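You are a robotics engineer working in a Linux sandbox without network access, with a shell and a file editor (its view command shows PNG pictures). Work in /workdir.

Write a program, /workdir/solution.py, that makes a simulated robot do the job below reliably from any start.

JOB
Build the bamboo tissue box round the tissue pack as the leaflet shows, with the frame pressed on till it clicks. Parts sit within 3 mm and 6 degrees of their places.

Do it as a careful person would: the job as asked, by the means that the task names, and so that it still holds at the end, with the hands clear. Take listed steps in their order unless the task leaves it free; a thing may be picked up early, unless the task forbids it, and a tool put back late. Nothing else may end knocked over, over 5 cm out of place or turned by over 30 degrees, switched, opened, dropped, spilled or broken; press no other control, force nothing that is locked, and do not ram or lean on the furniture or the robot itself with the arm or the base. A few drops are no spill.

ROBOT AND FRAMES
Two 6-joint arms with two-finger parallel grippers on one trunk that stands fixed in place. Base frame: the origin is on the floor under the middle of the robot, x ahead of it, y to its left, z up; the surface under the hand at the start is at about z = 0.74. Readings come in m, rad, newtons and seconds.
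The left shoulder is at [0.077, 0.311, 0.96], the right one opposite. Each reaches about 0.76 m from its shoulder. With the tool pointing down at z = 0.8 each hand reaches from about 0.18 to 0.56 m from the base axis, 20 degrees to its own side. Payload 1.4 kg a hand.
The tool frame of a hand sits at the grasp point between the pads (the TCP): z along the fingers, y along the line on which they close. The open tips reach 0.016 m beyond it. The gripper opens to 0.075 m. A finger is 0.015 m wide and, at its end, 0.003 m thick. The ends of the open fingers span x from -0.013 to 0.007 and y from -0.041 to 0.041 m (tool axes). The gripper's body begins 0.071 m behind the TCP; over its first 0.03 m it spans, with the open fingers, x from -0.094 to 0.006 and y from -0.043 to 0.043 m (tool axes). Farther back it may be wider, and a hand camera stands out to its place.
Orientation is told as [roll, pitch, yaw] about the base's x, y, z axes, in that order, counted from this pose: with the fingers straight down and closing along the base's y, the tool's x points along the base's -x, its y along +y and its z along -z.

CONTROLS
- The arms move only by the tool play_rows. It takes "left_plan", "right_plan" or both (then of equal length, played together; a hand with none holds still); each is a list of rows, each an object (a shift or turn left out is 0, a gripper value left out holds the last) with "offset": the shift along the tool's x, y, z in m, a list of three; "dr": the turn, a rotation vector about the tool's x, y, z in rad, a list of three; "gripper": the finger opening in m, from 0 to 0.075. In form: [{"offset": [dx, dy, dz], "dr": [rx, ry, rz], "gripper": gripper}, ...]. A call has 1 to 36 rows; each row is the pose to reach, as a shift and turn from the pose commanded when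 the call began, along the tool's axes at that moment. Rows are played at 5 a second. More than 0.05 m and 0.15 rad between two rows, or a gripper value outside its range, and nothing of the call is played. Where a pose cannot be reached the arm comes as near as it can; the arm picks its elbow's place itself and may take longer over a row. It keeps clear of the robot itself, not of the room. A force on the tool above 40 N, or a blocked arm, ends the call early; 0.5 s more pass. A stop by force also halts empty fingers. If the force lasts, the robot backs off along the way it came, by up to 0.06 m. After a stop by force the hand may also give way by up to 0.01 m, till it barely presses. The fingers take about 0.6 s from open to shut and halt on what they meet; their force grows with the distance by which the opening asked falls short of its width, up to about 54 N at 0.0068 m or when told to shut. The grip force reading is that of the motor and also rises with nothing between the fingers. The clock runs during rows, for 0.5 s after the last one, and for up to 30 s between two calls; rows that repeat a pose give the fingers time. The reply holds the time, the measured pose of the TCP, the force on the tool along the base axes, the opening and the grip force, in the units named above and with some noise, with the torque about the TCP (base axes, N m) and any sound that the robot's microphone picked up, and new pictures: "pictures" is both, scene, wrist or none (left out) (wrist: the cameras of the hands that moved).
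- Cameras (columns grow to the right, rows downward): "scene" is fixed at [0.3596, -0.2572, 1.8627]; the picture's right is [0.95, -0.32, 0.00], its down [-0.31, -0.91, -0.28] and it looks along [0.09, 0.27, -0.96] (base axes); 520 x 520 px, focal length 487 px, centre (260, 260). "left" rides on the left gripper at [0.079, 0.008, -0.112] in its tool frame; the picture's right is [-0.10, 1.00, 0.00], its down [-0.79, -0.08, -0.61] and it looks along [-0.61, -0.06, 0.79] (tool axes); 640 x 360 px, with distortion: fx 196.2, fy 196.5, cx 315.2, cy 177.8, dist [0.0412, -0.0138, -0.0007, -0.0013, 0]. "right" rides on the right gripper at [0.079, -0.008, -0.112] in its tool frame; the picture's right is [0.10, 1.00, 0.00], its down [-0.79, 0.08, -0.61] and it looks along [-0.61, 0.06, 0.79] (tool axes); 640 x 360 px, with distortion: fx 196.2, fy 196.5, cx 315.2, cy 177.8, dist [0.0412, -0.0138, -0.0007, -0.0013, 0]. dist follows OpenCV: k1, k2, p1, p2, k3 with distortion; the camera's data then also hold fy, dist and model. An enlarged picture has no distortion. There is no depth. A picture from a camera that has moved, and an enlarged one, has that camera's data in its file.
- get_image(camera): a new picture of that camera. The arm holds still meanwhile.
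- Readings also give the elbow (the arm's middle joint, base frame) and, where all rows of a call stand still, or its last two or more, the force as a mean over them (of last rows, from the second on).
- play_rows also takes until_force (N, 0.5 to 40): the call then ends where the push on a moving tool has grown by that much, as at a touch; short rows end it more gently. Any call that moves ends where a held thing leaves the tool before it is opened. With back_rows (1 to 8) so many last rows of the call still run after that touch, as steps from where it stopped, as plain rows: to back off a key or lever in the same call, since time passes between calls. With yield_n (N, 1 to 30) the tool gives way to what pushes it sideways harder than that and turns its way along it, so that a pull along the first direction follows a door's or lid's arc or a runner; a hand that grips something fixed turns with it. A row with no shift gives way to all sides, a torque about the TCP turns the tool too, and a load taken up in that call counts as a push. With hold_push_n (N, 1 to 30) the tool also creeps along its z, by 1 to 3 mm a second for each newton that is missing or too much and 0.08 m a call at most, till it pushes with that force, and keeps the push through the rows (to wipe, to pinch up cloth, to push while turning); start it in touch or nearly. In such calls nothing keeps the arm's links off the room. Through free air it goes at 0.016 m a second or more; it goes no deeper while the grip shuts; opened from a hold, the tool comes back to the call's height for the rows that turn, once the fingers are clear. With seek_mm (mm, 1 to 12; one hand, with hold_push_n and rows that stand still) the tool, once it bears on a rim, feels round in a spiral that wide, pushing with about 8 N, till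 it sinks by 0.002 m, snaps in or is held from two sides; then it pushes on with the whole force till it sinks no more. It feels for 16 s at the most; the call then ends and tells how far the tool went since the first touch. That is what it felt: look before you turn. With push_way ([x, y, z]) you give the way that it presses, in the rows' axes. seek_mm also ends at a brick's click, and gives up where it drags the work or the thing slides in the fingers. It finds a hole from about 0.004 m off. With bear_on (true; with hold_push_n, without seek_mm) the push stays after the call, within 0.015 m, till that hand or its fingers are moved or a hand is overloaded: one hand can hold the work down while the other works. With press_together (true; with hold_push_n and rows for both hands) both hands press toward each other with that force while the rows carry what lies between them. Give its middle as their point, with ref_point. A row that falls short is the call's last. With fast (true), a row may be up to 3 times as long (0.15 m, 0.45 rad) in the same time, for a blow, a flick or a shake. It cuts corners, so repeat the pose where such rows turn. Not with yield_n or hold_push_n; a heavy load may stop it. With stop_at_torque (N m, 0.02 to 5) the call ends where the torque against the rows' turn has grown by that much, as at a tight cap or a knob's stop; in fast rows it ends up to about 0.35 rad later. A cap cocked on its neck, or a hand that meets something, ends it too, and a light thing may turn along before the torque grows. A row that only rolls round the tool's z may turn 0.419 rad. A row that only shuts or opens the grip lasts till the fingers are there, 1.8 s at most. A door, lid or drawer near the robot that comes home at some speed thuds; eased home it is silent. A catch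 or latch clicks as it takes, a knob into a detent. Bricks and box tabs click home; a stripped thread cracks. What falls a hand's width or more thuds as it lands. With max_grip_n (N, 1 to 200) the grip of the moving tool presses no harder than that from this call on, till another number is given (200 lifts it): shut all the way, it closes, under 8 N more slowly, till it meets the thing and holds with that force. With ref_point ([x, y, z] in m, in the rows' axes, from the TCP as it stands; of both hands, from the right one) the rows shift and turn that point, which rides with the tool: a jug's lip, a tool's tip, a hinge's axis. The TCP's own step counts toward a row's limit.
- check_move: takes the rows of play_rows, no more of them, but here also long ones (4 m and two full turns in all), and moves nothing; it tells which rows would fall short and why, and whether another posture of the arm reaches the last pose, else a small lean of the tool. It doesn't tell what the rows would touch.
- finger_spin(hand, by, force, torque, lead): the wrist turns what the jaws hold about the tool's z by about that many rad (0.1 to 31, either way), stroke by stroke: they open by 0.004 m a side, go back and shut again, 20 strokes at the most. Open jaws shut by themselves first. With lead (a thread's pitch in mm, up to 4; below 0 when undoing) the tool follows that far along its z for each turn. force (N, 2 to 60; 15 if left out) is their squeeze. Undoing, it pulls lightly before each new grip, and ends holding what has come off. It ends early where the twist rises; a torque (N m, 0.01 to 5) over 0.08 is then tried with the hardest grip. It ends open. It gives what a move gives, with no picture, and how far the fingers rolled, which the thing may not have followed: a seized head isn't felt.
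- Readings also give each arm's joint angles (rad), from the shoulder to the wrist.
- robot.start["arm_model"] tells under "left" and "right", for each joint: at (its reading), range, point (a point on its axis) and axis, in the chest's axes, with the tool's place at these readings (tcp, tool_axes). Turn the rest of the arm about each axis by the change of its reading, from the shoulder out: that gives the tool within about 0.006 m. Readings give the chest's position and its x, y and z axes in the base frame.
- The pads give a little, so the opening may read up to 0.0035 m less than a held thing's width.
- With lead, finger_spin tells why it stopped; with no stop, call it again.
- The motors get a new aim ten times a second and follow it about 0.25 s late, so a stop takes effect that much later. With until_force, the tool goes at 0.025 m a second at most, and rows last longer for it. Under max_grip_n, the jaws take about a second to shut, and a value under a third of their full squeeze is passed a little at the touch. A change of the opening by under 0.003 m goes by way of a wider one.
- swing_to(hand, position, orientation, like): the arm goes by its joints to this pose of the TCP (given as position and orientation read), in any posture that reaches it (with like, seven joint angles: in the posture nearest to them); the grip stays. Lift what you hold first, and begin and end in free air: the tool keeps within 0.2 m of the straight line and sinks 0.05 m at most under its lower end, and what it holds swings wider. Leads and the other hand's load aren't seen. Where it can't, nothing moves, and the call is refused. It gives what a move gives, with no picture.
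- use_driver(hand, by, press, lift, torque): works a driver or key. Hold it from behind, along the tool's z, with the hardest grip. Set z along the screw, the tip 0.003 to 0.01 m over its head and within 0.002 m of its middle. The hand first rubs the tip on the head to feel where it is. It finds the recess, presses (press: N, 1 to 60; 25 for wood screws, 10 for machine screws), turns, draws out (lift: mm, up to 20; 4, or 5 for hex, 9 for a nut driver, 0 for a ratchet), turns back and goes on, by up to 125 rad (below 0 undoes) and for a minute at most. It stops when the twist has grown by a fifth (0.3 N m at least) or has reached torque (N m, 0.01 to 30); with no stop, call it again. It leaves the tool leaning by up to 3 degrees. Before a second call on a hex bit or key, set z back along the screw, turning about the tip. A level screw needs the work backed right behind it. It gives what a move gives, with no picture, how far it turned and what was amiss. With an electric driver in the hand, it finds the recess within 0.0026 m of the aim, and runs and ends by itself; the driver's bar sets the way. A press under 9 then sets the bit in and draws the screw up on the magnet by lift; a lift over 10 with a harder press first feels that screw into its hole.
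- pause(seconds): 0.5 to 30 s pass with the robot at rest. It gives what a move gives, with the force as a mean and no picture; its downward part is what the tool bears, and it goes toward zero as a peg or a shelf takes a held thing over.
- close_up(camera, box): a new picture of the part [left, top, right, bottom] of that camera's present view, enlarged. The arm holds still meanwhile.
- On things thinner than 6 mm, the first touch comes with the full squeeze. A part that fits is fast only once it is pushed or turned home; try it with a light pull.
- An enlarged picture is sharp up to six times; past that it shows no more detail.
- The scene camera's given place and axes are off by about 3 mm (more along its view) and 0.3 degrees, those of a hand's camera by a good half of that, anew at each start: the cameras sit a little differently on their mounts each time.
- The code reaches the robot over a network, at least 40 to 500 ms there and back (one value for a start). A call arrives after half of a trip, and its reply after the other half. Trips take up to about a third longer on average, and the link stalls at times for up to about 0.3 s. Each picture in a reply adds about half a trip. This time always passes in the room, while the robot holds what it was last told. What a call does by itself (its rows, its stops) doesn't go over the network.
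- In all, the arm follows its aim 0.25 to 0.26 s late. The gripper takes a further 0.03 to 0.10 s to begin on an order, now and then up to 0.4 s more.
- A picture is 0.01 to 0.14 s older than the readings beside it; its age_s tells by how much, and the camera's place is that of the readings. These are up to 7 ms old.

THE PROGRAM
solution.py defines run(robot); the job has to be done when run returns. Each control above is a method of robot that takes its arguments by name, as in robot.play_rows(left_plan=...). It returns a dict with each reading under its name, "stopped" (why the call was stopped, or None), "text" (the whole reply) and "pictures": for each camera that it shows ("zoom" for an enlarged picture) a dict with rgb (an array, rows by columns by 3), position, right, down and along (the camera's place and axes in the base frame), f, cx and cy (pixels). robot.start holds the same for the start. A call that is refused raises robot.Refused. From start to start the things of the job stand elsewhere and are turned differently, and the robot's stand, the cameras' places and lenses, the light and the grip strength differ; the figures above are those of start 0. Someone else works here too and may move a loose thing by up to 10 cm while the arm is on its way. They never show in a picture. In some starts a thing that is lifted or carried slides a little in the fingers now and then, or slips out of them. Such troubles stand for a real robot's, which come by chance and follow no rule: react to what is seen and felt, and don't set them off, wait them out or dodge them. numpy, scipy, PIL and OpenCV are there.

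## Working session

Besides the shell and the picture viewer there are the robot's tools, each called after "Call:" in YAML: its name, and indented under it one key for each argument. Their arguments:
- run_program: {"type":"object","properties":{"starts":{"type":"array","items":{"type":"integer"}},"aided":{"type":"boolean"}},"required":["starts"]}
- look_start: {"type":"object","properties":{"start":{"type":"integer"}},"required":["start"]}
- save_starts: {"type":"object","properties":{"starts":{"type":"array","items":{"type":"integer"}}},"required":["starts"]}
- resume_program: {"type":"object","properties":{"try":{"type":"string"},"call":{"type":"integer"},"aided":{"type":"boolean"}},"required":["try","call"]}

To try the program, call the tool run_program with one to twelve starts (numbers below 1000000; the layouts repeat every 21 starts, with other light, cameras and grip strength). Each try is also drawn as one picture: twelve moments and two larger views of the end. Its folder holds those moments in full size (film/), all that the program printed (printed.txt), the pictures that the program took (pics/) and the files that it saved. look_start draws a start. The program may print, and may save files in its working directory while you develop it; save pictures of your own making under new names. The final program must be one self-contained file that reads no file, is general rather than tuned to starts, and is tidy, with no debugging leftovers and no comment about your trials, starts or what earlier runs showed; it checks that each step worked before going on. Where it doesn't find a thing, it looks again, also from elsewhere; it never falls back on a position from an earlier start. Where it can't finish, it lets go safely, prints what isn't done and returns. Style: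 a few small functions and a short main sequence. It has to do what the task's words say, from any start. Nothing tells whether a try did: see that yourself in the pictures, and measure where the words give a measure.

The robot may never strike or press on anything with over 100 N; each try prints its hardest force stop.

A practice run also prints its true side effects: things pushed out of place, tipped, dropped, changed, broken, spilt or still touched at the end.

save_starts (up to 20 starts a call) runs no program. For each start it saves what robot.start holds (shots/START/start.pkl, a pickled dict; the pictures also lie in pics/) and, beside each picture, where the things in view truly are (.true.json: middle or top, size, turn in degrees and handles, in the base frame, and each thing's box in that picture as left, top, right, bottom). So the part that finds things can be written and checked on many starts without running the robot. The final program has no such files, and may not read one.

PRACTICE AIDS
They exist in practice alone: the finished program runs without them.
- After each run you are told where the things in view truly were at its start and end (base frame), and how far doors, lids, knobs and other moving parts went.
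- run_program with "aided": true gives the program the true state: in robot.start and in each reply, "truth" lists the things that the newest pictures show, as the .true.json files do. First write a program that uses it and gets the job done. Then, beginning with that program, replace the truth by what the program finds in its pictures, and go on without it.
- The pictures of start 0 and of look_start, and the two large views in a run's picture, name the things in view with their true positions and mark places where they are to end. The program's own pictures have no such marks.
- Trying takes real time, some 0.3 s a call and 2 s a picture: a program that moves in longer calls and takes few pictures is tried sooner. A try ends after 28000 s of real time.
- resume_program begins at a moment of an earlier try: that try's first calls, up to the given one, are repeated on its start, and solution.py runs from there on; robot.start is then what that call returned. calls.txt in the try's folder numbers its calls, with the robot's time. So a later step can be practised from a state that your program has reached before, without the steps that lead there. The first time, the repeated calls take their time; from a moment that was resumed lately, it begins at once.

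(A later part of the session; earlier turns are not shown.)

```bash
cd /workdir && cat dev/t_fall3.py && cat build.sh final.sh && ls dev
```

```text
import sys; A=sys.argv[1:]; del sys.argv[1:]
exec(open('dev/t_fall2.py').read())
seen=set()
for f in sorted(glob.glob(f'runs/{A[1]}*/fall*.pkl')):
    d=pickle.load(open(f,'rb')); key=(f[:-10],tuple(d['truth']['centre']))
    if key in seen: continue
    seen.add(key)
    if len(seen)%2!=int(A[0]): continue
    d,cam,body,others=load(f); c=np.array(d['truth']['centre'])
    if d['truth']['tilt']==0 and c[2]==.794: continue
    b=Builder.__new__(Builder); b.bench=Bench(); b.bench.bodies=others+[body]; b.overhead=cam; b.arms=[]; b.planner=Planner(b.bench,[])
    r=b.find_fallen(body); builtins.print(f,r,d['truth']['tilt'],c[2],((apply(body.pose,Z*.0365)-c)*1000).round(),round(math.degrees(math.acos(min(1,body.pose[2,2])))))
#!/bin/bash
# usage: build.sh [experiment]
cd /workdir; cat src/[a-y]_*.py ${1:-src/z_run.py} dev/dbg.py > solution.py; python3 -m py_compile solution.py
#!/bin/bash
# tidy build
cd /workdir; cat src/[a-z]_*.py | grep -v '# DEBUG$' > solution.py; python3 -m py_compile solution.py && python3 dev/lint.py solution.py
b1.py
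b2.py
b3.py
cal1.pkl
cal1.py
cal2.py
cal3.py
cal4.py
cal5.py
cal6.py
cal7.py
col.py
dbg.py
dims.py
e1.py
e10.py
e11.py
e12.py
e13.py
e14.py
e15.py
e16.py
e17.py
e18.py
e2.py
e3.py
e4.py
e5.py
e6.py
e7.py
e8.py
e9.py
ends.json
fallen.py
fing.py
fing2.py
fing3.py
fing4.py
gripgeo.py
inhand.py
keep
layouts.py
lib.py
lint.py
margins.py
mock.py
mockall.sh
mont.py
reach.py
rec.py
rec.sh
rec2.py
replay.py
s_panel.py
show.sh
solution_034.py
src_bak10
src_bak11
src_bak8
src_bak9
sub.py
sum.sh
t_arm.py
t_bias.py
t_col.py
t_ends.py
t_ends2.py
t_ends3.py
t_ends4.py
t_ends5.py
t_fall2.py
t_fall3.py
t_fallen.py
t_far.py
t_fit.py
t_gro.py
t_gro2.py
t_gro3.py
t_gro4.py
t_kin.py
t_lean.py
t_lid.py
t_lying.py
t_ov.py
t_pack.py
t_pack2.py
t_panel.py
t_plan.py
t_site.py
t_slid.py
t_surv.py
t_tow.py
tab.py
tries.py
v_cls.py
v_corner.py
v_pfit.py
v_strip.py
```

```bash
cd /workdir && cp -r src dev/src_bak12 && cat src/h_build.py src/z_run.py && cat dev/t_fall2.py
```

```text
# ---------------------------------------------------------------- the leaflet's steps

# For each kind of part, in the leaflet's order: its places on the board, each with the poses that fill it.
PLACES = {
    "pack": [[flat(0, 0, 0.016, k * math.pi) for k in (0, 1)]],
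    "post": [[flat(x / 1000, y / 1000, 0.016, k * math.pi / 2)] for k, (x, y) in enumerate(CORNERS)],
    "plate": [[flat(0, 0, 0.066, k * math.pi) for k in (0, 1)]],
    "short": [[flat(x, 0, 0.016, k * math.pi / 2) for k in (1, 3)] for x in (-0.064, 0.064)],
    "long": [[flat(0, y, 0.016, k * math.pi) for k in (0, 1)] for y in (-0.049, 0.049)],
    "frame": [[flat(0, 0, 0.091, k * math.pi) for k in (0, 1)]],
    "lid": [[flat(0, 0, 0.097, k * math.pi) for k in (0, 1)]],
}
RAILS = ((0, 0.0495), (0, -0.0495), (0.0645, 0), (-0.0645, 0))
LOOKOUTS = ((0.28, -0.05), (0.42, 0.1), (0.54, 0.4))


class Builder:
    def __init__(self, robot):
        self.robot, self.bench, self.overhead = robot, Bench(), Overhead(robot)
        self.arms = [Arm(robot, self.bench, hand) for hand in SIDE]
        self.planner = Planner(self.bench, self.arms)
        self.homes, self.lost = {}, []

    @property
    def board(self):
        return self.bench.all("board")[0]

    @property
    def loads(self):
        return [arm.load for arm in self.arms if arm.load]

    def use(self, arm):
        for other in self.arms:
            if other is not arm and not other.parked:
                other.park()
        return arm

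    def cameras(self):
        """The cameras in the order in which they are tried, each once the arms are placed for it."""
        for place in ("back", "aside"):
            for arm in self.arms:
                arm.park(place)
            yield self.overhead
        for arm, (x, tilt) in itertools.product([arm for arm in self.arms if not arm.load], LOOKOUTS):
            self.calibrate(arm)
            self.use(arm).travel(above(arm, tool_at((x, 0.22 * SIDE[arm.hand], TABLE), tilt=tilt), 0.24))
            yield arm

    def find_fallen(self, body):
        """Looks for a fallen part where it is thought to be, in the seats that it may have dropped into, then anywhere."""
        others, quarters = self.bench.without(body), range(4 if body.kind == "post" else 1)
        seats = [turned(at, k) for at in self.open_places(body.kind) for k in quarters]
        homes = self.planner.spots(body) if body.kind in HOLDERS else []
        guesses = ([body.pose], seats, homes, askew(body, seats + homes) if body.kind == "post" else [])
        return (any(find_at(self.overhead, body, poses, others) for poses in guesses if poses)
                or body.kind not in PANELS and find_anywhere(self.overhead, body, others))

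    def take_stock(self):
        fallen = [body for body in self.bench.bodies if body.fallen]
        missing = [kind for kind in LOOSE if not any(body.base or body in self.loads + fallen for body in self.bench.all(kind))]
        for camera in self.cameras():
            missing = self.bench.survey(camera, missing)
            if camera is self.overhead:
                fallen = [body for body in fallen if not self.find_fallen(body)]
                missing += [body.kind for body in fallen if body.kind in LOOSE]
                fallen = self.lost = [body for body in fallen if body.kind not in LOOSE]
            print("SURVEY missing", missing, [body.kind for body in fallen])  # DEBUG
            if not missing and not (fallen and camera is self.overhead):
                return
        unknown = [kind for kind in missing if not self.bench.all(kind)]
        if unknown:
            raise Trouble("not found: " + ", ".join(unknown))

    def calibrate(self, arm):
        if len(arm.shots) < 3:
            self.use(arm).calibrate()

    def find_kit(self):
        if not self.bench.bodies:
            self.take_stock()
        for arm in self.arms:
            self.calibrate(arm)

    def put_aside(self, move):
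        body = self.use(move.arm).load
        if body.kind in HOLDERS and upright(move.place):
            seat(move.arm, move.place, self.bench.all(HOLDERS[body.kind])[0])
        else:
            set_down(move.arm, move.place)

    def take(self, body, move):
        if self.use(move.arm).load is not body:
            pick(body, move)

    def slide(self, holder, shifts):
        """Tows a stand or a rack by the first of these shifts that an arm can manage; tells whether there was one."""
        move = self.planner.tow(holder, shifts)
        if move:
            print("TOW", holder.kind, move.arm.hand, mm(gap_between(move.place, holder.pose))[:2])  # DEBUG
            self.homes.setdefault(holder, holder.pose)
            self.use(move.arm)
            tow(holder, move)
        return move is not None

    def draw_near(self, body):
        """Drags a part that is out of reach, or tows its holder."""
        if body.base and self.slide(body.base, self.planner.nearer(body)):
            return
        pull = None if body.kind in HOLDERS else self.planner.pull(body)
        if pull is None:
            raise Trouble(f"no hand can get at the {body.kind}")
        print("PULL", pull.arm.hand, pull.stroke * 1000, round(math.acos(min(1, -pull.tool[2, 2])), 2))  # DEBUG
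        self.use(pull.arm)
        drag(body, pull)

    def rake(self, arm, body):
        """Draws a part nearer with the post that an arm holds, if that arm can."""
        pull = self.planner.pull(body, arm)
        print("RAKE", body.kind, pull and (pull.stroke * 1000, round(math.acos(min(1, -pull.tool[2, 2])), 2)))  # DEBUG
        if pull:
            drag(body, pull)

    def stand_up(self, body):
        """Takes a lying post a step toward its stand, or tows the stand off if the fingers have no room."""
        move, stand = self.planner.stand_up(body) if body.kind == "post" else None, self.bench.all("stand")[0]
        if move:
            print("STANDUP", move.arm.hand, round(float(move.cost), 2), upright(move.place), round(float((body.pose @ move.grasp.tool)[2, 2]), 2))  # DEBUG
            self.take(body, move)
            self.put_aside(move)
        elif body.kind != "post" or self.planner.holds(body) or not self.slide(stand, self.planner.freeing(body, stand)):
            raise Trouble(f"the {body.kind} has fallen over and cannot be set up")

    def fetch(self, body, places):
        """Gets a part into a hand, held so that it can go to one of the places."""
        for _ in range(12):
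            takes = self.planner.holds(body)
            if takes[0].grasp.lying if takes else not upright(body.pose):
                self.stand_up(body)
                continue
            move = self.planner.carry(body, places(), takes)
            if move and body in self.loads:
                return move
            easy, racked = move and move.cost < EASY, body.base and body.kind in PANELS
            if racked and not easy and self.slide(body.base, self.planner.handier(body, places())):
                continue
            staged = None if easy or move and racked else self.planner.stage(body, places(), 0.5 * move.cost if move else 2 * EASY, takes)
            print("PLAN", body.kind, *[m and (m.arm.hand, round(float(m.cost), 2), m.grasp.tool[:3, 3] * 1000, round(math.acos(min(1, -m.grasp.tool[2, 2])), 2)) for m in (move, staged)])  # DEBUG
            if staged or move:
                self.take(body, staged or move)
                if staged:
                    self.put_aside(staged)
            elif takes and takes[0].cost < EASY:
                break
            else:
                self.draw_near(body)
        raise Trouble(f"no grasp brings the {body.kind} to its place")

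    def clear_site(self):
        self.planner.choose_site()
        for body in self.bench.all("pack", "plate", "frame", "lid"):
            if body in self.loads or body.fallen and body.pose[2, 3] > TABLE + 0.005 or self.planner.on_site(body):
                places = [self.planner.site @ at for at in PLACES[body.kind][0]]
                move = self.planner.stage(body, places, EASY, self.planner.holds(body))
                if move is None:
                    raise Trouble(f"no spot is free for the {body.kind}")
                print("CLEAR", body.kind, move.place[:2, 3])  # DEBUG
                self.take(body, move)
                self.put_aside(move)

    def lay_board(self):
        if self.board not in self.loads:
            self.clear_site()
        self.put_aside(self.fetch(self.board, lambda: [turned(self.planner.site, k) for k in (0, 2)]))

    def open_places(self, kind):
        filled = [inv(self.board.pose) @ body.pose for body in self.bench.all(kind) if body.base is self.board]
        return [self.board.pose @ at for place in PLACES.get(kind, ()) for at in place
                if all(norm(at[:3, 3] - other[:3, 3]) > 0.02 for other in filled)]

    def ease(self, body):
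        """Ranks parts: one in a hand or out of its holder goes first, or last if it has not been found or cannot be grasped."""
        takes = [] if body in self.lost else self.planner.holds(body)
        if not body.base:
            return -2 if body in self.loads else -1 if takes else math.inf
        move = self.planner.carry(body, self.open_places(body.kind), takes)
        return move.cost if move else 99

    def fell_home(self, body):
        """Whether a fallen part has dropped into one of its places, as seen from near."""
        at = min(self.open_places(body.kind), key=lambda at: norm(gap_between(body.pose, at) / SETTLED))
        takes, place = self.planner.holds(body), inv(self.board.pose) @ at
        if takes and norm(gap_between(body.pose, at) / SETTLED) < 8:
            hover(self.use(takes[0].arm), body, takes[0].grasp.tool, takes[0].grasp.gap)
            print("HOME?", body.kind, mm(gap_between(body.pose, self.board.pose @ place)))  # DEBUG
            if in_place(body, self.board.pose @ place):
                body.pose, body.base, body.fallen = self.board.pose @ place, self.board, False
        return body.base is self.board

    def fit(self, kind):
        """Fits one more part of a kind, the easiest one."""
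        print("=====", kind)  # DEBUG
        body = min((body for body in self.bench.all(kind) if body.base is not self.board), key=self.ease)
        if body.fallen and self.fell_home(body):
            return
        move = self.fetch(body, lambda: self.open_places(kind))
        for part in self.bench.all("plate", "frame", "lid") if kind == "post" else ():
            if self.planner.remote(part):
                self.rake(self.use(move.arm), part)
        move.arm.heard = ""
        seat(self.use(move.arm), move.place, self.board)

    def click_frame(self):
        """Presses on the frame's rails in turn unless it has been heard to click."""
        frame = self.bench.all("frame")[0]
        place = min(PLACES["frame"][0], key=lambda at: norm(gap_between(self.board.pose @ at, frame.pose)))
        for x, y in RAILS + ((None, None),):
            if any(sound in arm.heard for arm in self.arms for sound in ("snap", "click")):
                break
            if x is None:
                print("The frame has been pressed all round, but no click was heard.")
                break
            holds = [on_tips(np.array([x, y, 0.012]), tool_at((0, 0, 0), k * math.pi / 2)) for k in range(4)]
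            arm, hold = max(itertools.product(self.arms, holds), key=lambda pair: pair[0].room(frame.pose @ pair[1]))
            print("PRESS", x, y)  # DEBUG
            press(self.use(arm), frame, hold)
        frame.pose = self.board.pose @ place

    def put_back_holders(self):
        for holder, home in 3 * list(self.homes.items()):
            shift = home[:3, 3] - holder.pose[:3, 3]
            if norm(shift) > 0.02 and not self.slide(holder, (shift * share for share in (1, 0.9, 0.8, 0.7, 0.6))):
                raise Trouble(f"the {holder.kind} cannot be pushed back")

    def attempt(self, step):
        """Does a step; after trouble it takes stock and tries again."""
        troubles = []
        while len(troubles) < 7 and not any(troubles.count(trouble) > 3 for trouble in troubles):
            try:
                if troubles:
                    self.take_stock()
                return step()
            except (Trouble, self.robot.Refused) as trouble:
                print("TROUBLE", trouble)  # DEBUG
                troubles.append(str(trouble))
        raise Trouble(troubles[-1])

    def withdraw(self):
        """Puts down what is still in a hand and takes both hands clear."""
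        for body in self.loads:
            takes = self.planner.holds(body)
            move = next(filter(None, (self.planner.carry(body, [spot], takes) for spot in self.planner.spots(body))), None)
            with contextlib.suppress(Trouble):
                if move:
                    self.put_aside(move)
            if body in self.loads:
                let_go(takes[0].arm)
        self.use(None)


def run(robot):
    builder = Builder(robot)
    steps = [("find the kit", builder.find_kit), ("lay the floor board", builder.lay_board)]
    steps += [(f"fit the {kind}" if len(places) == 1 else f"fit {kind} {k + 1} of {len(places)}", functools.partial(builder.fit, kind))
              for kind, places in PLACES.items() for k in range(len(places))]
    steps.insert(-1, ("press the frame home", builder.click_frame))
    try:
        while steps:
            builder.attempt(steps[0][1])
            del steps[0]
    except Trouble as trouble:
        print(f"Stopped, as {trouble}. Not done: {', '.join(name for name, _ in steps)}.")
    for step in (builder.withdraw, builder.put_back_holders, builder.withdraw):
        try:
            builder.attempt(step)
        except Trouble as trouble:
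            print(f"Not tidied up, as {trouble}.")
exec(open('dev/replay.py').read())
import builtins
def print(*a): pass
def mkview(d): return View(dict(rgb=d['rgb'],f=d['f'],cx=d['centre'][0]+.5,cy=d['centre'][1]+.5),d['camera'].copy())
class Cam(Overhead):
    def __init__(s,d): s.first,s.view,s.z=mkview(d['first']),mkview(d['view']),d['zooms']
    def picture(s,pts):
        best=None
        for z in s.z:
            z=dict(z,camera=pose(s.view.camera[:3,3],z['camera'][:3,:3])); size=np.array(z['rgb'].shape[1::-1])
            loc=apply(inv(z['camera']),pts); px=z['centre']+z['f']*loc[:,:2]/loc[:,2:]
            ok=((px>-60)&(px<size+60)).all(); key=(ok,z['f'] if ok else -norm(px.mean(0)-size/2)-z['f']/10)
            if best is None or key>best[0]: best=(key,z)
        return mkview(best[1])
def load(f):
    d=pickle.load(open(f,'rb')); B=[Body(k,p,fallen=fl) for k,p,b,fl,me in d['bodies']]
    for b,m in zip(B,d['bodies']): b.base=next((x for x in B if x.kind==m[2]),None)
    body=[b for b,m in zip(B,d['bodies']) if m[4]][0]
    return d,Cam(d),body,[b for b in B if b is not body]
if __name__=='__main__' and len(sys.argv)>1:
  ims=[]
  for f in sys.argv[1:]:
    d,cam,body,others=load(f'runs/{f}.pkl'); c=np.array(d['truth']['centre']); ms=[]
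    for centre in np.array(list(itertools.product((0.36, 0.66), (-0.36, 0, 0.36), (TABLE + 0.03,)))): ms+=likely_falls(cam,'post',centre,others)
    ms.sort(key=lambda m:-m[0]); seen=[]
    builtins.print(f,c,d['truth']['tilt'])
    for s,at in ms:
        m=apply(at,Z*.0365)
        if len(seen)<7 and all(norm(m-o)>.015 or u!=upright(at) for o,u in seen): seen.append((m,upright(at))); builtins.print('  ',round(s,1),upright(at),((m-c)*1000).round())
    ims.append(Image.fromarray(d['zooms'][-1]['rgb']).resize((500,500)))
  o=Image.new('RGB',(500*len(ims),500))
  for i,m in enumerate(ims): o.paste(m,(500*i,0))
  o.save('/tmp/a.jpg',quality=90)
```

```bash
cd /workdir && cat src/g_steps.py src/f_plan.py
```

```text
# ---------------------------------------------------------------- handling one part

SQUEEZE = {"pack": 20}
SETTLED = (0.002, 0.002, 0.002, 0.02, 0.02, 0.04)

# For each seat, in mm, four heights over its bottom: its rim, where a try pushes to, where the part has entered, and where
# it may be let go; then the play along and across the part. With FREE play, nothing but the aim sets the part.
Seat = namedtuple("Seat", "rim probe entered home along across")
FREE = 9
SEATS = {kind: Seat(*np.array(sizes) / 1000) for kind, sizes in {
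    "pack": (6, -1, 3, 3, FREE, 1.5), "post": (10, 3, 6, 5, 1.1, 1.1), "plate": (0, -2, 5, 5, FREE, FREE),
    "short": (75, 69.5, 72.5, 25, 2, 0.6), "long": (75, 69.5, 72.5, 25, 2, 0.6), "frame": (8, 3, 7, 7, 1.5, 1.5),
    "lid": (6, 0, 3, 3, 2, 2), "rack": (14, 5, 11.5, 8, 2, 0.7)}.items()}


def seat_in(base, kind):
    return SEATS["rack" if base.kind == "rack" else kind]


def unguided(kind):
    return np.array([SEATS[kind].along, SEATS[kind].across]) == FREE / 1000


def above(arm, tool, height):
    raised = arm.within_reach(shifted(tool, Z * height), 0.01)
    if raised is None:
        raise Trouble("no room above")
    return raised


def must_see(arm, *bodies, **options):
    if not arm.look(*bodies, **options):
        raise Trouble(f"the {bodies[0].kind} is not where it was")


def check_grooves(arm, post):
    found = find_grooves(arm.view, post, arm.bench.without(post) + gripper(arm.tool, arm.gap), 0.04).pose
    axis = 0 if upright(post.pose) else 2
    if found[:3, axis] @ post.pose[:3, axis] < 0.5:
        post.pose = found
        if post is arm.load:
            arm.grip = arm.first_grip = inv(arm.tool) @ found
            arm.grasp = arm.grasp._replace(tool=inv(arm.grip))
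        raise Trouble("the post faces another way")


def hover(arm, body, hold, gap):
    """Brings the hand over a pose on a part, looking at it from high up and again from near."""
    for least in (400, 320):
        before = body.pose
        way, others = arm.way_up(body.pose @ hold, arm.cargo()), Relief(arm.bench.without(arm.load, *arm.bench.group(body)))
        if way is None or arm.room(way[0]) < 0 or not arm.fits(way[0], gap, others):
            raise Trouble(f"the {body.kind} has been moved")
        if least == 400:
            arm.travel(way[-1], gap=None if arm.load else gap)
            must_see(arm, body.base or body, least=least)
        else:
            arm.follow(way[:1:-1] or way[-1:], pace=0.02, rest=1)
            arm.note_lag()
            must_see(arm, body, least=least)
    if norm(gap_between(body.pose, before)[:2]) > 0.01:
        raise Trouble(f"the {body.kind} has been moved")
    if body.kind == "post":
        check_grooves(arm, body)


def descend(arm, body, hold):
    """Lowers the fingers round a part; if one of them lands on it, they try again a little to either side."""
    strays = []
    for aside in (0, 0, 0.0012, -0.0012, 0.0022, -0.0022, 0):
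        goal = body.pose @ hold @ pose(Y * (aside - np.mean(strays or 0)))
        arm.steer(above(arm, goal, 0.016 if strays else 0.024))
        arm.feel(goal, 12)
        miss = gap_between(arm.tool, goal)
        strays.append(miss[:3] @ goal[:3, 1])
        print("   at", mm(miss), body.kind, round((inv(body.pose @ hold) @ arm.tool)[1, 3] * 1000, 1), aside)  # DEBUG
        if miss[2] < 0.0032:
            return
        arm.steer(above(arm, goal, miss[2] + 0.006))
        if miss[2] > 0.009:
            break
    raise Trouble(f"the fingers met something above the {body.kind}")


def grip(arm, body, grasp):
    hover(arm, body, grasp.tool, grasp.gap)
    descend(arm, body, grasp.tool)
    arm.set_gap(0.0, max_grip_n=SQUEEZE.get(body.kind, 200))
    if not arm.closed_on(grasp):
        arm.set_gap(grasp.gap)
        raise Trouble(f"the fingers did not close on the {body.kind}")
    arm.grasp = grasp


def pick(body, move):
    arm, lift = move.arm, 0.008 + (seat_in(body.base, body.kind).rim if body.base else 0.014 * body.fallen)
    grip(arm, body, move.grasp)
    miss = gap_between(inv(arm.tool) @ body.pose @ move.grasp.tool, np.eye(4)) * (1, 0, 1, 0, 1, 0)
    arm.grip = arm.first_grip = nudged(np.eye(4), miss) @ inv(move.grasp.tool)
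    arm.load, body.base, body.fallen = body, None, False
    arm.line(shifted(arm.true(arm.command), Z * lift), pace=0.005)
    if arm.look(body) and body.kind == "post" and not upright(body.pose):
        check_grooves(arm, body)


def release(arm):
    arm.load = None
    arm.set_gap(arm.grasp.gap)
    arm.line(above(arm, arm.tool, 0.03), pace=0.01)


def set_down(arm, place):
    body = arm.load
    arm.travel(above(arm, place @ inv(arm.grip), 0.015))
    arm.look(body)
    arm.feel(shifted(place, -Z * 0.002) @ inv(arm.grip), 8)
    if body.points()[:, 2].min() > TABLE + {"lid": 0.011, "post": 0.016}.get(body.kind, 0.005):
        raise Trouble(f"something lies under the {body.kind}")
    release(arm)
    body.pose, body.fallen = landed(body.kind, body.pose, Z, []), body.kind in HOLDERS
    if not body.fallen:
        must_see(arm, body, loose={body: PUSHED / 4})


class Search:
    """Guesses at how far a seat lies off the aim (along, across, turned), weighed by the tries that missed it."""

    def __init__(self, kind, seat):
        half = np.vstack(SHAPES[kind].corners).max(axis=0)
        self.play = np.vstack([(np.array([1, 0, s * half[1]]) / seat.along, np.array([0, 1, s * half[0]]) / seat.across) for s in (-1, 1)])
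        self.guesses = np.random.default_rng(0).standard_t(3, (800, 3)) * (0.0005, 0.0005, 0.005)
        self.weights, self.aim, self.strays = np.ones(800), np.zeros(3), [np.zeros(3)]

    def fits(self, offset):
        return np.abs((self.guesses - offset) @ self.play.T).max(axis=1) < 1

    def missed(self, tried):
        """Aims anew at the likeliest guess, allowing for how the hand has strayed from its aims."""
        self.weights *= np.where(self.fits(tried), 0.15, 0.99)
        self.strays.append(tried - self.aim)
        self.aim = max(self.guesses, key=lambda guess: self.weights @ self.fits(guess) - norm(guess[:2]) * 1000) - np.mean(self.strays, axis=0)


def lower_in(arm, base, place):
    """Tries about a seat till the part in hand sinks into it."""
    body, levels = arm.load, seat_in(base, arm.load.kind)
    search, trim, foot = Search(body.kind, levels), np.zeros(3), np.vstack(body.shape.corners) * (1, 1, 0)

    def goal(height, offset=(0, 0, 0)):
        return base.pose @ place @ flat(offset[0], offset[1], height, offset[2]) @ inv(arm.grip)

    def miss():
        return gap_between(inv(base.pose @ place) @ body.pose, np.eye(4))[[0, 1, 5]]

    def sinks(height, enough, offset, **options):
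        arm.steer(goal(height, offset), **options)
        print("   down", round(height * 1000), "top", round(apply(inv(base.pose @ place) @ body.pose, foot)[:, 2].max() * 1000, 1), "off", mm(np.r_[offset[:2], 0, 0, 0, offset[2]])[[0, 1, 5]], mm(gap_between(inv(base.pose @ place) @ body.pose, np.eye(4))), arm.force)  # DEBUG
        return apply(inv(base.pose @ place) @ body.pose, foot)[:, 2].max() < enough

    arm.travel(above(arm, goal(levels.rim), 0.025))
    must_see(arm, base, body)
    for attempt in range(7 if body.kind in PANELS else 12):
        if arm.steer(goal(levels.rim + 0.005)) or gap_between(arm.tool, goal(levels.rim))[2] > 0.011:
            raise Trouble(f"the {body.kind} meets something above its seat")
        arm.note_lag()
        if attempt % 3 == 0 or body.kind in PANELS:
            must_see(arm, base, body)
        offset = search.aim + trim
        arm.steer(goal(levels.rim + 0.002, offset))
        tried = miss()
        print("   tried", mm(np.r_[tried[:2], 0, 0, 0, tried[2]])[[0, 1, 5]], "grip", mm(gap_between(arm.grip, inv(arm.grasp.tool))))  # DEBUG
        if sinks(levels.probe, levels.entered, offset) and sinks(-0.002, levels.home, offset, until_force=15):
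            off = miss()[:2] * unguided(body.kind)
            if norm(off) < 0.001 + 0.0001 * attempt:
                return
            trim[:2] -= 0.7 * off
        else:
            search.missed(tried)
        arm.steer(goal(levels.rim + 0.005, offset))
        if arm.adrift:
            arm.settle(arm.command)
    raise Trouble(f"the {body.kind} does not go in")


def in_place(body, at):
    miss, leeway = gap_between(body.pose, at), 0.002 if unguided(body.kind).any() else 0.003
    return norm(miss[:2]) < leeway and abs(miss[2]) < min(SEATS[body.kind].home, 0.005) and norm(miss[3:]) < 0.06


def sits_well(arm, body, place):
    """Looks at a part that has been let go, if need be from farther up too."""
    base = body.base
    for rise in (0, 0.03):
        if rise:
            arm.line(above(arm, arm.tool, rise), pace=0.01)
        body.pose = base.pose @ place
        seen = arm.look(base, body, loose={body: SETTLED})
        print("SEATED", body.kind, seen, mm(gap_between(inv(base.pose) @ body.pose, place)))  # DEBUG
        if seen and in_place(body, base.pose @ place):
            body.pose = base.pose @ place
            return True
    return False


def seat(arm, at, base):
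    body, place = arm.load, inv(base.pose) @ at
    lower_in(arm, base, place)
    release(arm)
    body.base = base
    if not sits_well(arm, body, place) and body.kind != "frame":
        body.pose, body.base, body.fallen = levelled(body.pose, max(body.pose[2, 3], TABLE + place[2, 3])), None, True
        raise Trouble(f"the {body.kind} does not sit in its place")


def drag(body, pull):
    arm, hold = pull.arm, inv(body.pose) @ pull.tool
    hover(arm, body, hold, 0.0)
    descend(arm, body, hold)
    start = shifted(body.pose @ hold, -Z * 0.005)
    arm.steer(start)
    arm.feel(shifted(start, pull.stroke), 20)
    arm.line(above(arm, arm.tool, 0.03), pace=0.01)
    body.pose = shifted(body.pose, pull.stroke * (1 - 0.012 / norm(pull.stroke)))
    must_see(arm, body, loose={body: PUSHED}, least=480)


def tow(holder, move):
    arm, shift = move.arm, move.place[:3, 3] - holder.pose[:3, 3]
    grip(arm, holder, move.grasp)
    start = arm.tool
    arm.feel(shifted(holder.pose @ move.grasp.tool, shift), 18)
    arm.bench.shift(holder, shifted(holder.pose, gap_between(arm.tool, start)[:3] * (1, 1, 0)))
    release(arm)
    must_see(arm, holder, loose={holder: PUSHED / 4}, least=400)


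def let_go(arm):
    """Lowers what the hand holds till it rests on something, and opens."""
    body = arm.load
    arm.feel(shifted(arm.tool, Z * (TABLE - body.points()[:, 2].min())), 8)
    release(arm)
    arm.bench.drop(body)


def press(arm, body, hold):
    """Presses on a part with shut fingertips; the soft arm turns the depth of the command into force."""
    hover(arm, body, hold, 0.0)
    arm.steer(shifted(body.pose @ hold, Z * 0.004))
    arm.steer(shifted(body.pose @ hold, -Z * 0.015), pace=0.002, rest=2)
    arm.line(above(arm, body.pose @ hold, 0.02))


# ---------------------------------------------------------------- planning grasps and moves

Grasp = namedtuple("Grasp", "tool width gap cost lying", defaults=[False])
Move = namedtuple("Move", "arm grasp place cost")
Pull = namedtuple("Pull", "arm tool stroke")

# For each hold: quarter turns, offset across the part, width there, opening, height of the tips, slides along it, cost.
HOLDS = {
    "board": [((0,), 0, 72, 75, 16, (0, 10, 20), 0)],
    "pack": [((0,), 0, 58, 71, 22, (0, 17, 34), 0)],
    "post": [((0, 1), 0, 20, 34, 48, (0,), 0)],
    "plate": [((0,), 0, 56, 66, 1.5, (0, 15, 30), 0), ((0, 2), 21, 14, 30, 1.5, (0,), 0.2)],
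    "short": [((0,), 0, 4, 16, 61, (0, 12, 24), 0)],
    "long": [((0,), 0, 4, 16, 61, (0, 18, 36), 0)],
    "frame": [((0, 2), 49.5, 21, 36, 1.5, (0, 16, 32), 0), ((1, 3), 64.5, 21, 36, 1.5, (0, 18), 0.2)],
    "lid": [((0, 2), 30, 32, 48, 7.5, (0,), 0), ((1, 3), 45, 32, 50, 7.5, (0,), 0.5)],
    "rack": [((0, 2), 72.9, 14.2, 17.1, 13.5, (0, 24, 48), 0)],
    "stand": [((0,), 0, 50, 66, 6, (0, 55, 100), 0)],
}
TILTS = (0, 0.2, 0.4, 0.55, 0.7, 0.8, 0.95, -0.2, -0.4)
HOOKS = ((0, 0), (0.3, 0), (0.55, 0), (0.75, 0), (0.6, 1.57), (0.6, -1.57), (0.8, 1.57), (0.8, -1.57), (0.92, 1.57),
         (0.92, -1.57), (1.02, 1.4), (1.02, -1.4), (1.1, 1.3), (1.1, -1.3))
HOLDERS = {"post": "stand", "short": "rack", "long": "rack"}
WORK_AREA = np.array([(0.19, -0.58), (0.9, 0.58)])
HANDIEST = np.array([0.3, 0.0])
EASY = 0.7


def on_tips(point, tool, tips=blades(0.0)):
    """The tool, turned as it is, with the lowest edge of its shut fingers, or of other tips, at this point."""
    tips = tips @ tool[:3, :3].T
    lowest = tips[tips[:, 2] < tips[:, 2].min() + 0.0005]
    return pose(point - np.r_[lowest[:, :2].mean(axis=0), lowest[:, 2].min()], tool[:3, :3])


@functools.cache
def grasps(kind):
    """The ways to hold a part, in its own frame."""
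    out = []
    for quarters, offset, width, gap, height, slides, cost in HOLDS[kind]:
        for quarter, slide, flip, tilt in itertools.product(quarters, {s * d for d in slides for s in (-1, 1)}, (0, 1), TILTS):
            tool = tool_at((0, 0, 0), flip * math.pi, tilt)
            tool = shifted(pose((0, 0, on_tips(np.zeros(3), tool)[2, 3]), tool[:3, :3]), np.array([slide, offset, height]) / 1000)
            tool = shifted(tool, -tool[:3, 2] * (1, 1, 0) * (0.002 if kind == "post" else 0.009))
            out.append(Grasp(flat(0, 0, 0, quarter * math.pi / 2) @ tool, width / 1000, gap / 1000, cost + tilt ** 2 + abs(slide) / 80))
    return out


@functools.cache
def lying_grasps():
    """The ways to hold a post that lies on its side; those that slant toward its peg can stand it up."""
    lying, turns = pose(Z * 0.01, rot(Y * math.pi / 2)), itertools.product((0, math.pi), (0.8, 0.7, 0.55, 0.3, 0, -0.4, -0.5))
    tools = [on_tips(np.array([0.042, 0, 0.003]), tool_at((0, 0, 0), yaw, tilt)) for yaw, tilt in turns]
    return [Grasp(inv(turned(lying, quarter)) @ tool, 0.02, 0.036, 0.6 + 0.15 * tool[2, 2], True) for quarter in range(4) for tool in tools]


def free_spot(kind, at, relief):
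    points = apply(at, hull_points(kind))
    points[:, 2] = TABLE + 0.006
    return relief.clears(points, wide=True) and ((points[:, :2] > WORK_AREA[0]) & (points[:, :2] < WORK_AREA[1])).all()


def accessible(arm, kind, at, grasp, relief):
    """Whether the arm can bring the part down to this pose from above, or take it up from there."""
    tool, cargo = at @ grasp.tool, apply(inv(grasp.tool), hull_points(kind))
    if not arm.fits(tool, grasp.gap, relief):
        return False
    way = arm.way_up(tool, cargo)
    if way is None:
        return False
    for lower, upper in zip(way, way[1:]):
        drawn_in = np.abs(upper - tool)[:2, 3].max() > 1e-6
        if drawn_in and not all(relief.clears(apply(t, cargo), wide=True) and arm.fits(t, grasp.gap, relief) for t in (lower, upper)):
            return False
    return True


def catches(body, way):
    """Points behind those top edges of a part by which it can be drawn this way, each with its distance from the edge."""
    edges = body.shape.edges
    edges = edges[(np.abs(edges[:, [5, 8]]).max(axis=1) < 0.01) & (edges[:, 11] > 0.5) & (edges[:, 2] > 0.005)][::2]
    points, normals = apply(body.pose, edges[:, :3]), edges[:, 6:9] @ body.pose[:3, :3].T
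    askew = np.abs(np.cross(points - body.pose[:3, 3], way)[:, 2]) / 0.03 + 8 * (1 + normals @ way)
    return [(points[k] + normals[k] * back - Z * depth, back) for k in np.argsort(askew)[:(askew < 1.3).sum()]
            for back, depth in ((0.008, 0.006), (0.014, 0.006), (0.019, 0.005))]


def distance(point, *hands):
    """How far a point lies from the shoulder of this hand, or else from the nearer one."""
    return min(norm(point[:2] - SHOULDER[hand][:2]) for hand in hands or SHOULDER)


def tightness(room):
    return 2.5 * max(0.0, 0.25 - room) if room > 0.035 else math.inf


class Planner:
    """Chooses arms, grasps and places from what the bench holds."""

    def __init__(self, bench, arms):
        self.bench, self.arms, self.site = bench, arms, flat(*HANDIEST, TABLE, math.pi / 4)

    def choose_site(self):
        """Finds the handiest place for the box that the stand and the rack leave free."""
        relief = Relief(self.bench.all(*HOLDERS.values()))
        relief.wide = grown(relief.wide, 0.02)
        shifts = sorted(itertools.product(np.arange(0, 0.13, 0.01), np.arange(-0.14, 0.15, 0.01)), key=norm)
        sites = (flat(*(HANDIEST + shift), TABLE, math.pi / 4) for shift in shifts)
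        self.site = next((at for at in sites if free_spot("board", at, relief)), self.site)

    def on_site(self, body):
        relief = Relief([body])
        relief.wide = grown(relief.wide, 0.012)
        return not free_spot("board", self.site, relief)

    def relief(self, body):
        return Relief(self.bench.without(*self.bench.group(body), *(arm.load for arm in self.arms)))

    def ranked(self, kind, at):
        """Each arm's grasps that are within its reach at this pose, the easiest first."""
        options = lying_grasps() if kind == "post" and not upright(at) else grasps(kind)
        moves = [Move(arm, grasp, at, grasp.cost + tightness(arm.room(at @ grasp.tool))) for arm in self.arms for grasp in options]
        return sorted((move for move in moves if move.cost < math.inf), key=lambda move: move.cost)

    def takes(self, kind, at, relief):
        return (move for move in self.ranked(kind, at) if accessible(move.arm, kind, at, move.grasp, relief))

    def holds(self, body):
        """The grasp in which a part is held, or else those in which it can be taken."""
        held = [Move(arm, arm.grasp, None, 0.0) for arm in self.arms if arm.load is body]
        return held or list(self.takes(body.kind, body.pose, self.relief(body)))

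    def carry(self, body, places, takes):
        """The easiest way to bring a part to one of these places in one grasp, or None."""
        relief = self.relief(body)
        moves = [take._replace(place=at, cost=take.cost + tightness(take.arm.room(at @ take.grasp.tool))) for take in takes for at in places]
        moves = sorted((move for move in moves if move.cost < math.inf), key=lambda move: move.cost)
        return next((move for move in moves if accessible(move.arm, body.kind, move.place, move.grasp, relief)), None)

    def spots(self, body):
        """Free places in a part's holder, or on the table if it has none."""
        if body.kind not in HOLDERS:
            return self.table_spots(body)
        holder, others = self.bench.all(HOLDERS[body.kind])[0], self.bench.without(body)
        homes = [part.pose for part in as_packed(holder.kind, holder.pose)[1:]]
        homes = [at for at in homes if all(norm(at[:3, 3] - other.pose[:3, 3]) > 0.015 for other in others)]
        return [turned(at, quarter) for at in homes for quarter in range(0, 4, 1 if body.kind == "post" else 2)]

    def table_spots(self, body):
        """Free places on the table for a part, or for a post on its side, those that are handy for an arm first."""
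        relief = Relief(self.bench.without(body))
        attitude = inv(levelled(body.pose)) @ landed("post", body.pose, Z, []) if body.kind == "post" else np.eye(4)
        relief.wide = grown(relief.wide, 0.016)
        grid = itertools.product(np.arange(0.26, 0.56, 0.04), np.arange(-0.48, 0.5, 0.04), np.arange(12) * math.pi / 6)
        spots = [flat(x, y, TABLE, yaw) @ attitude for x, y, yaw in grid if norm(self.site[:2, 3] - (x, y)) > 0.21]
        spots = [at for at in spots if free_spot(body.kind, at, relief)]
        return sorted(spots, key=lambda at: abs(distance(at[:3, 3]) - 0.38) + 0.3 * norm(at[:3, 3] - body.pose[:3, 3]))

    def stage(self, body, places, limit, takes):
        """A move to a free spot from which the part can go on to one of these places at less than the given cost."""
        relief = self.relief(body)
        finals = [move for at in places for move in self.ranked(body.kind, at)
                  if move.cost < limit and accessible(move.arm, body.kind, at, move.grasp, relief)]
        for spot in self.spots(body)[:400] if takes and finals else ():
            onward = (m for m in finals if m.cost + tightness(m.arm.room(spot @ m.grasp.tool)) < limit)
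            move = self.carry(body, [spot], takes[:12])
            if move and any(accessible(m.arm, body.kind, spot, m.grasp, relief) for m in onward):
                return move
        return None

    def stand_up(self, post):
        """A move that brings a post from the bare table into its stand, else one that lays it where that can be done; or None."""
        takes, holes, relief = self.holds(post), self.spots(post), self.relief(post)
        turns = filter(None, (self.carry(post, [spot], takes) for spot in self.table_spots(post)[:400]))
        turns = (move for move in turns if self.carry(post, holes, [t for t in self.takes("post", move.place, relief) if t.cost < EASY]))
        level = all(arm.load is not post for arm in self.arms) and free_spot("post", post.pose, relief)
        return level and self.carry(post, holes, takes) or next(turns, None)

    def slides(self, body, bearings=range(75, 300, 15)):
        """Shifts over the table that meet nothing, as a rule toward the robot or sideways."""
        relief = self.relief(body)
        for way in (rot(Z * math.radians(bearing)) @ X for bearing in bearings):
            shifts = (way * length for length in np.arange(0.015, 0.25, 0.015))
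            yield from itertools.takewhile(lambda shift: free_spot(body.kind, shifted(body.pose, shift), relief), shifts)

    def nearer(self, body):
        """Shifts of a part's holder that bring the part within reach, short ones to easy grasps first."""
        group = self.bench.group(body.base)
        options = [(shift, self.ranked(body.kind, shifted(body.pose, shift))[:8]) for shift in self.slides(body.base)]
        for shift, moves in sorted((pair for pair in options if pair[1]), key=lambda pair: pair[1][0].cost + 5 * norm(pair[0])):
            relief = Relief(self.bench.without(*group) + [Body(b.kind, shifted(b.pose, shift)) for b in group if b is not body])
            if any(accessible(move.arm, body.kind, move.place, move.grasp, relief) for move in moves):
                yield shift

    def freeing(self, body, holder):
        """Shifts of a holder that make room to grasp a part beside it, short ones first."""
        group = self.bench.group(holder)
        for shift in sorted(self.slides(holder, range(0, 360, 30)), key=lambda shift: abs(norm(shift) - 0.035))[:30]:
            relief = Relief(self.bench.without(body, *group) + moved_to(group, shifted(holder.pose, 0.7 * shift)))
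            if any(self.takes(body.kind, body.pose, relief)):
                yield shift

    def handier(self, body, places):
        """Shifts of a part's holder after which the part is easily carried to one of these places."""
        for shift in itertools.islice(self.nearer(body), 40):
            move = self.carry(body, places, self.ranked(body.kind, shifted(body.pose, shift))[:8])
            if move and move.cost < 0.7 * EASY:
                yield shift

    def hook(self, body, stroke, laden):
        """A way to catch an edge of a part and draw it along, with shut fingers or what a laden arm holds; or None."""
        own, others, points = Relief([body]), self.relief(body), catches(body, stroke / norm(stroke))
        tips = apply(laden.grip, laden.load.shape.edges[:, :3]) if laden else blades(0.0)
        arms = [arm for arm in ([laden] if laden else self.arms) if distance(body.pose[:3, 3], arm.hand) < distance(body.pose[:3, 3]) + 0.08]
        for (pitch, roll), arm, (point, back) in itertools.product(HOOKS, arms, points):
            out = body.pose[:3, 3] - SHOULDER[arm.hand]
            tool = on_tips(point, tool_at((0, 0, 0), math.atan2(out[1], out[0]), pitch) @ flat(0, 0, 0, roll), tips)
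            whole = stroke * (1 + back / norm(stroke))
            path = [shifted(tool, whole * share) for share in np.linspace(0, 1, 6)]
            if (all(arm.room(t) > 0.03 for t in path) and own.clears(apply(tool, tips)) and arm.way_up(tool, tips)
                    and all(arm.fits(t, 0.0, others) and others.clears(apply(t, tips)) for t in path)):
                return Pull(arm, tool, whole)
        return None

    def pull(self, body, laden=None):
        """A stroke that takes a part well along a free way to where it is easily grasped, with the hand upright if it can be."""
        relief = self.relief(body)
        grid = np.array(list(itertools.product(np.arange(-0.3, 0.05, 0.02), np.arange(-0.22, 0.23, 0.02), [0])))
        grid = grid[[free_spot(body.kind, shifted(body.pose, shift), relief) for shift in grid]]
        takes = (next(self.takes(body.kind, shifted(body.pose, shift), relief), None) for shift in grid)
        costs, steps = np.array([take.cost if take else math.inf for take in takes]), norm(grid - grid[:, None], axis=2)
        for _ in range(25):
            costs = np.where(steps < 0.03, costs + 5 * steps, math.inf).min(axis=1, initial=math.inf)

        def left(shift):
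            hops = norm(grid - shift, axis=1)
            return (costs + 5 * hops)[hops < 0.025].min(initial=10 + 5 * distance(body.pose[:3, 3] + shift))

        strokes = [shift for shift in self.slides(body) if norm(shift) < 0.095 and left(shift) < left(np.zeros(3)) - 0.04]
        pulls = ((stroke, self.hook(body, stroke, laden)) for stroke in sorted(strokes, key=left))
        pulls = itertools.islice(((left(stroke) + 4 * pull.tool[2, 2], pull) for stroke, pull in pulls if pull), 5)
        return min(pulls, key=lambda pair: pair[0], default=(0, None))[1]

    def remote(self, body):
        """Whether a part lies so far off that bare fingers would hardly catch it."""
        if distance(body.pose[:3, 3]) < 0.68 or self.holds(body):
            return False
        pull = self.pull(body)
        return pull is None or -pull.tool[2, 2] < math.cos(0.85)

    def tow(self, holder, shifts):
        """A move that slides a stand or a rack by the first of these shifts that an arm can manage, or None."""
        takes, relief = list(self.takes(holder.kind, holder.pose, Relief(self.bench.without(holder)))), self.relief(holder)
        for shift in shifts if takes else ():
            way = between(holder.pose, shifted(holder.pose, shift), 0.02)
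            move = self.carry(holder, way[-1:], takes)
            if move and all(move.arm.fits(at @ move.grasp.tool, move.grasp.gap, relief) for at in way):
                return move
        return None
```

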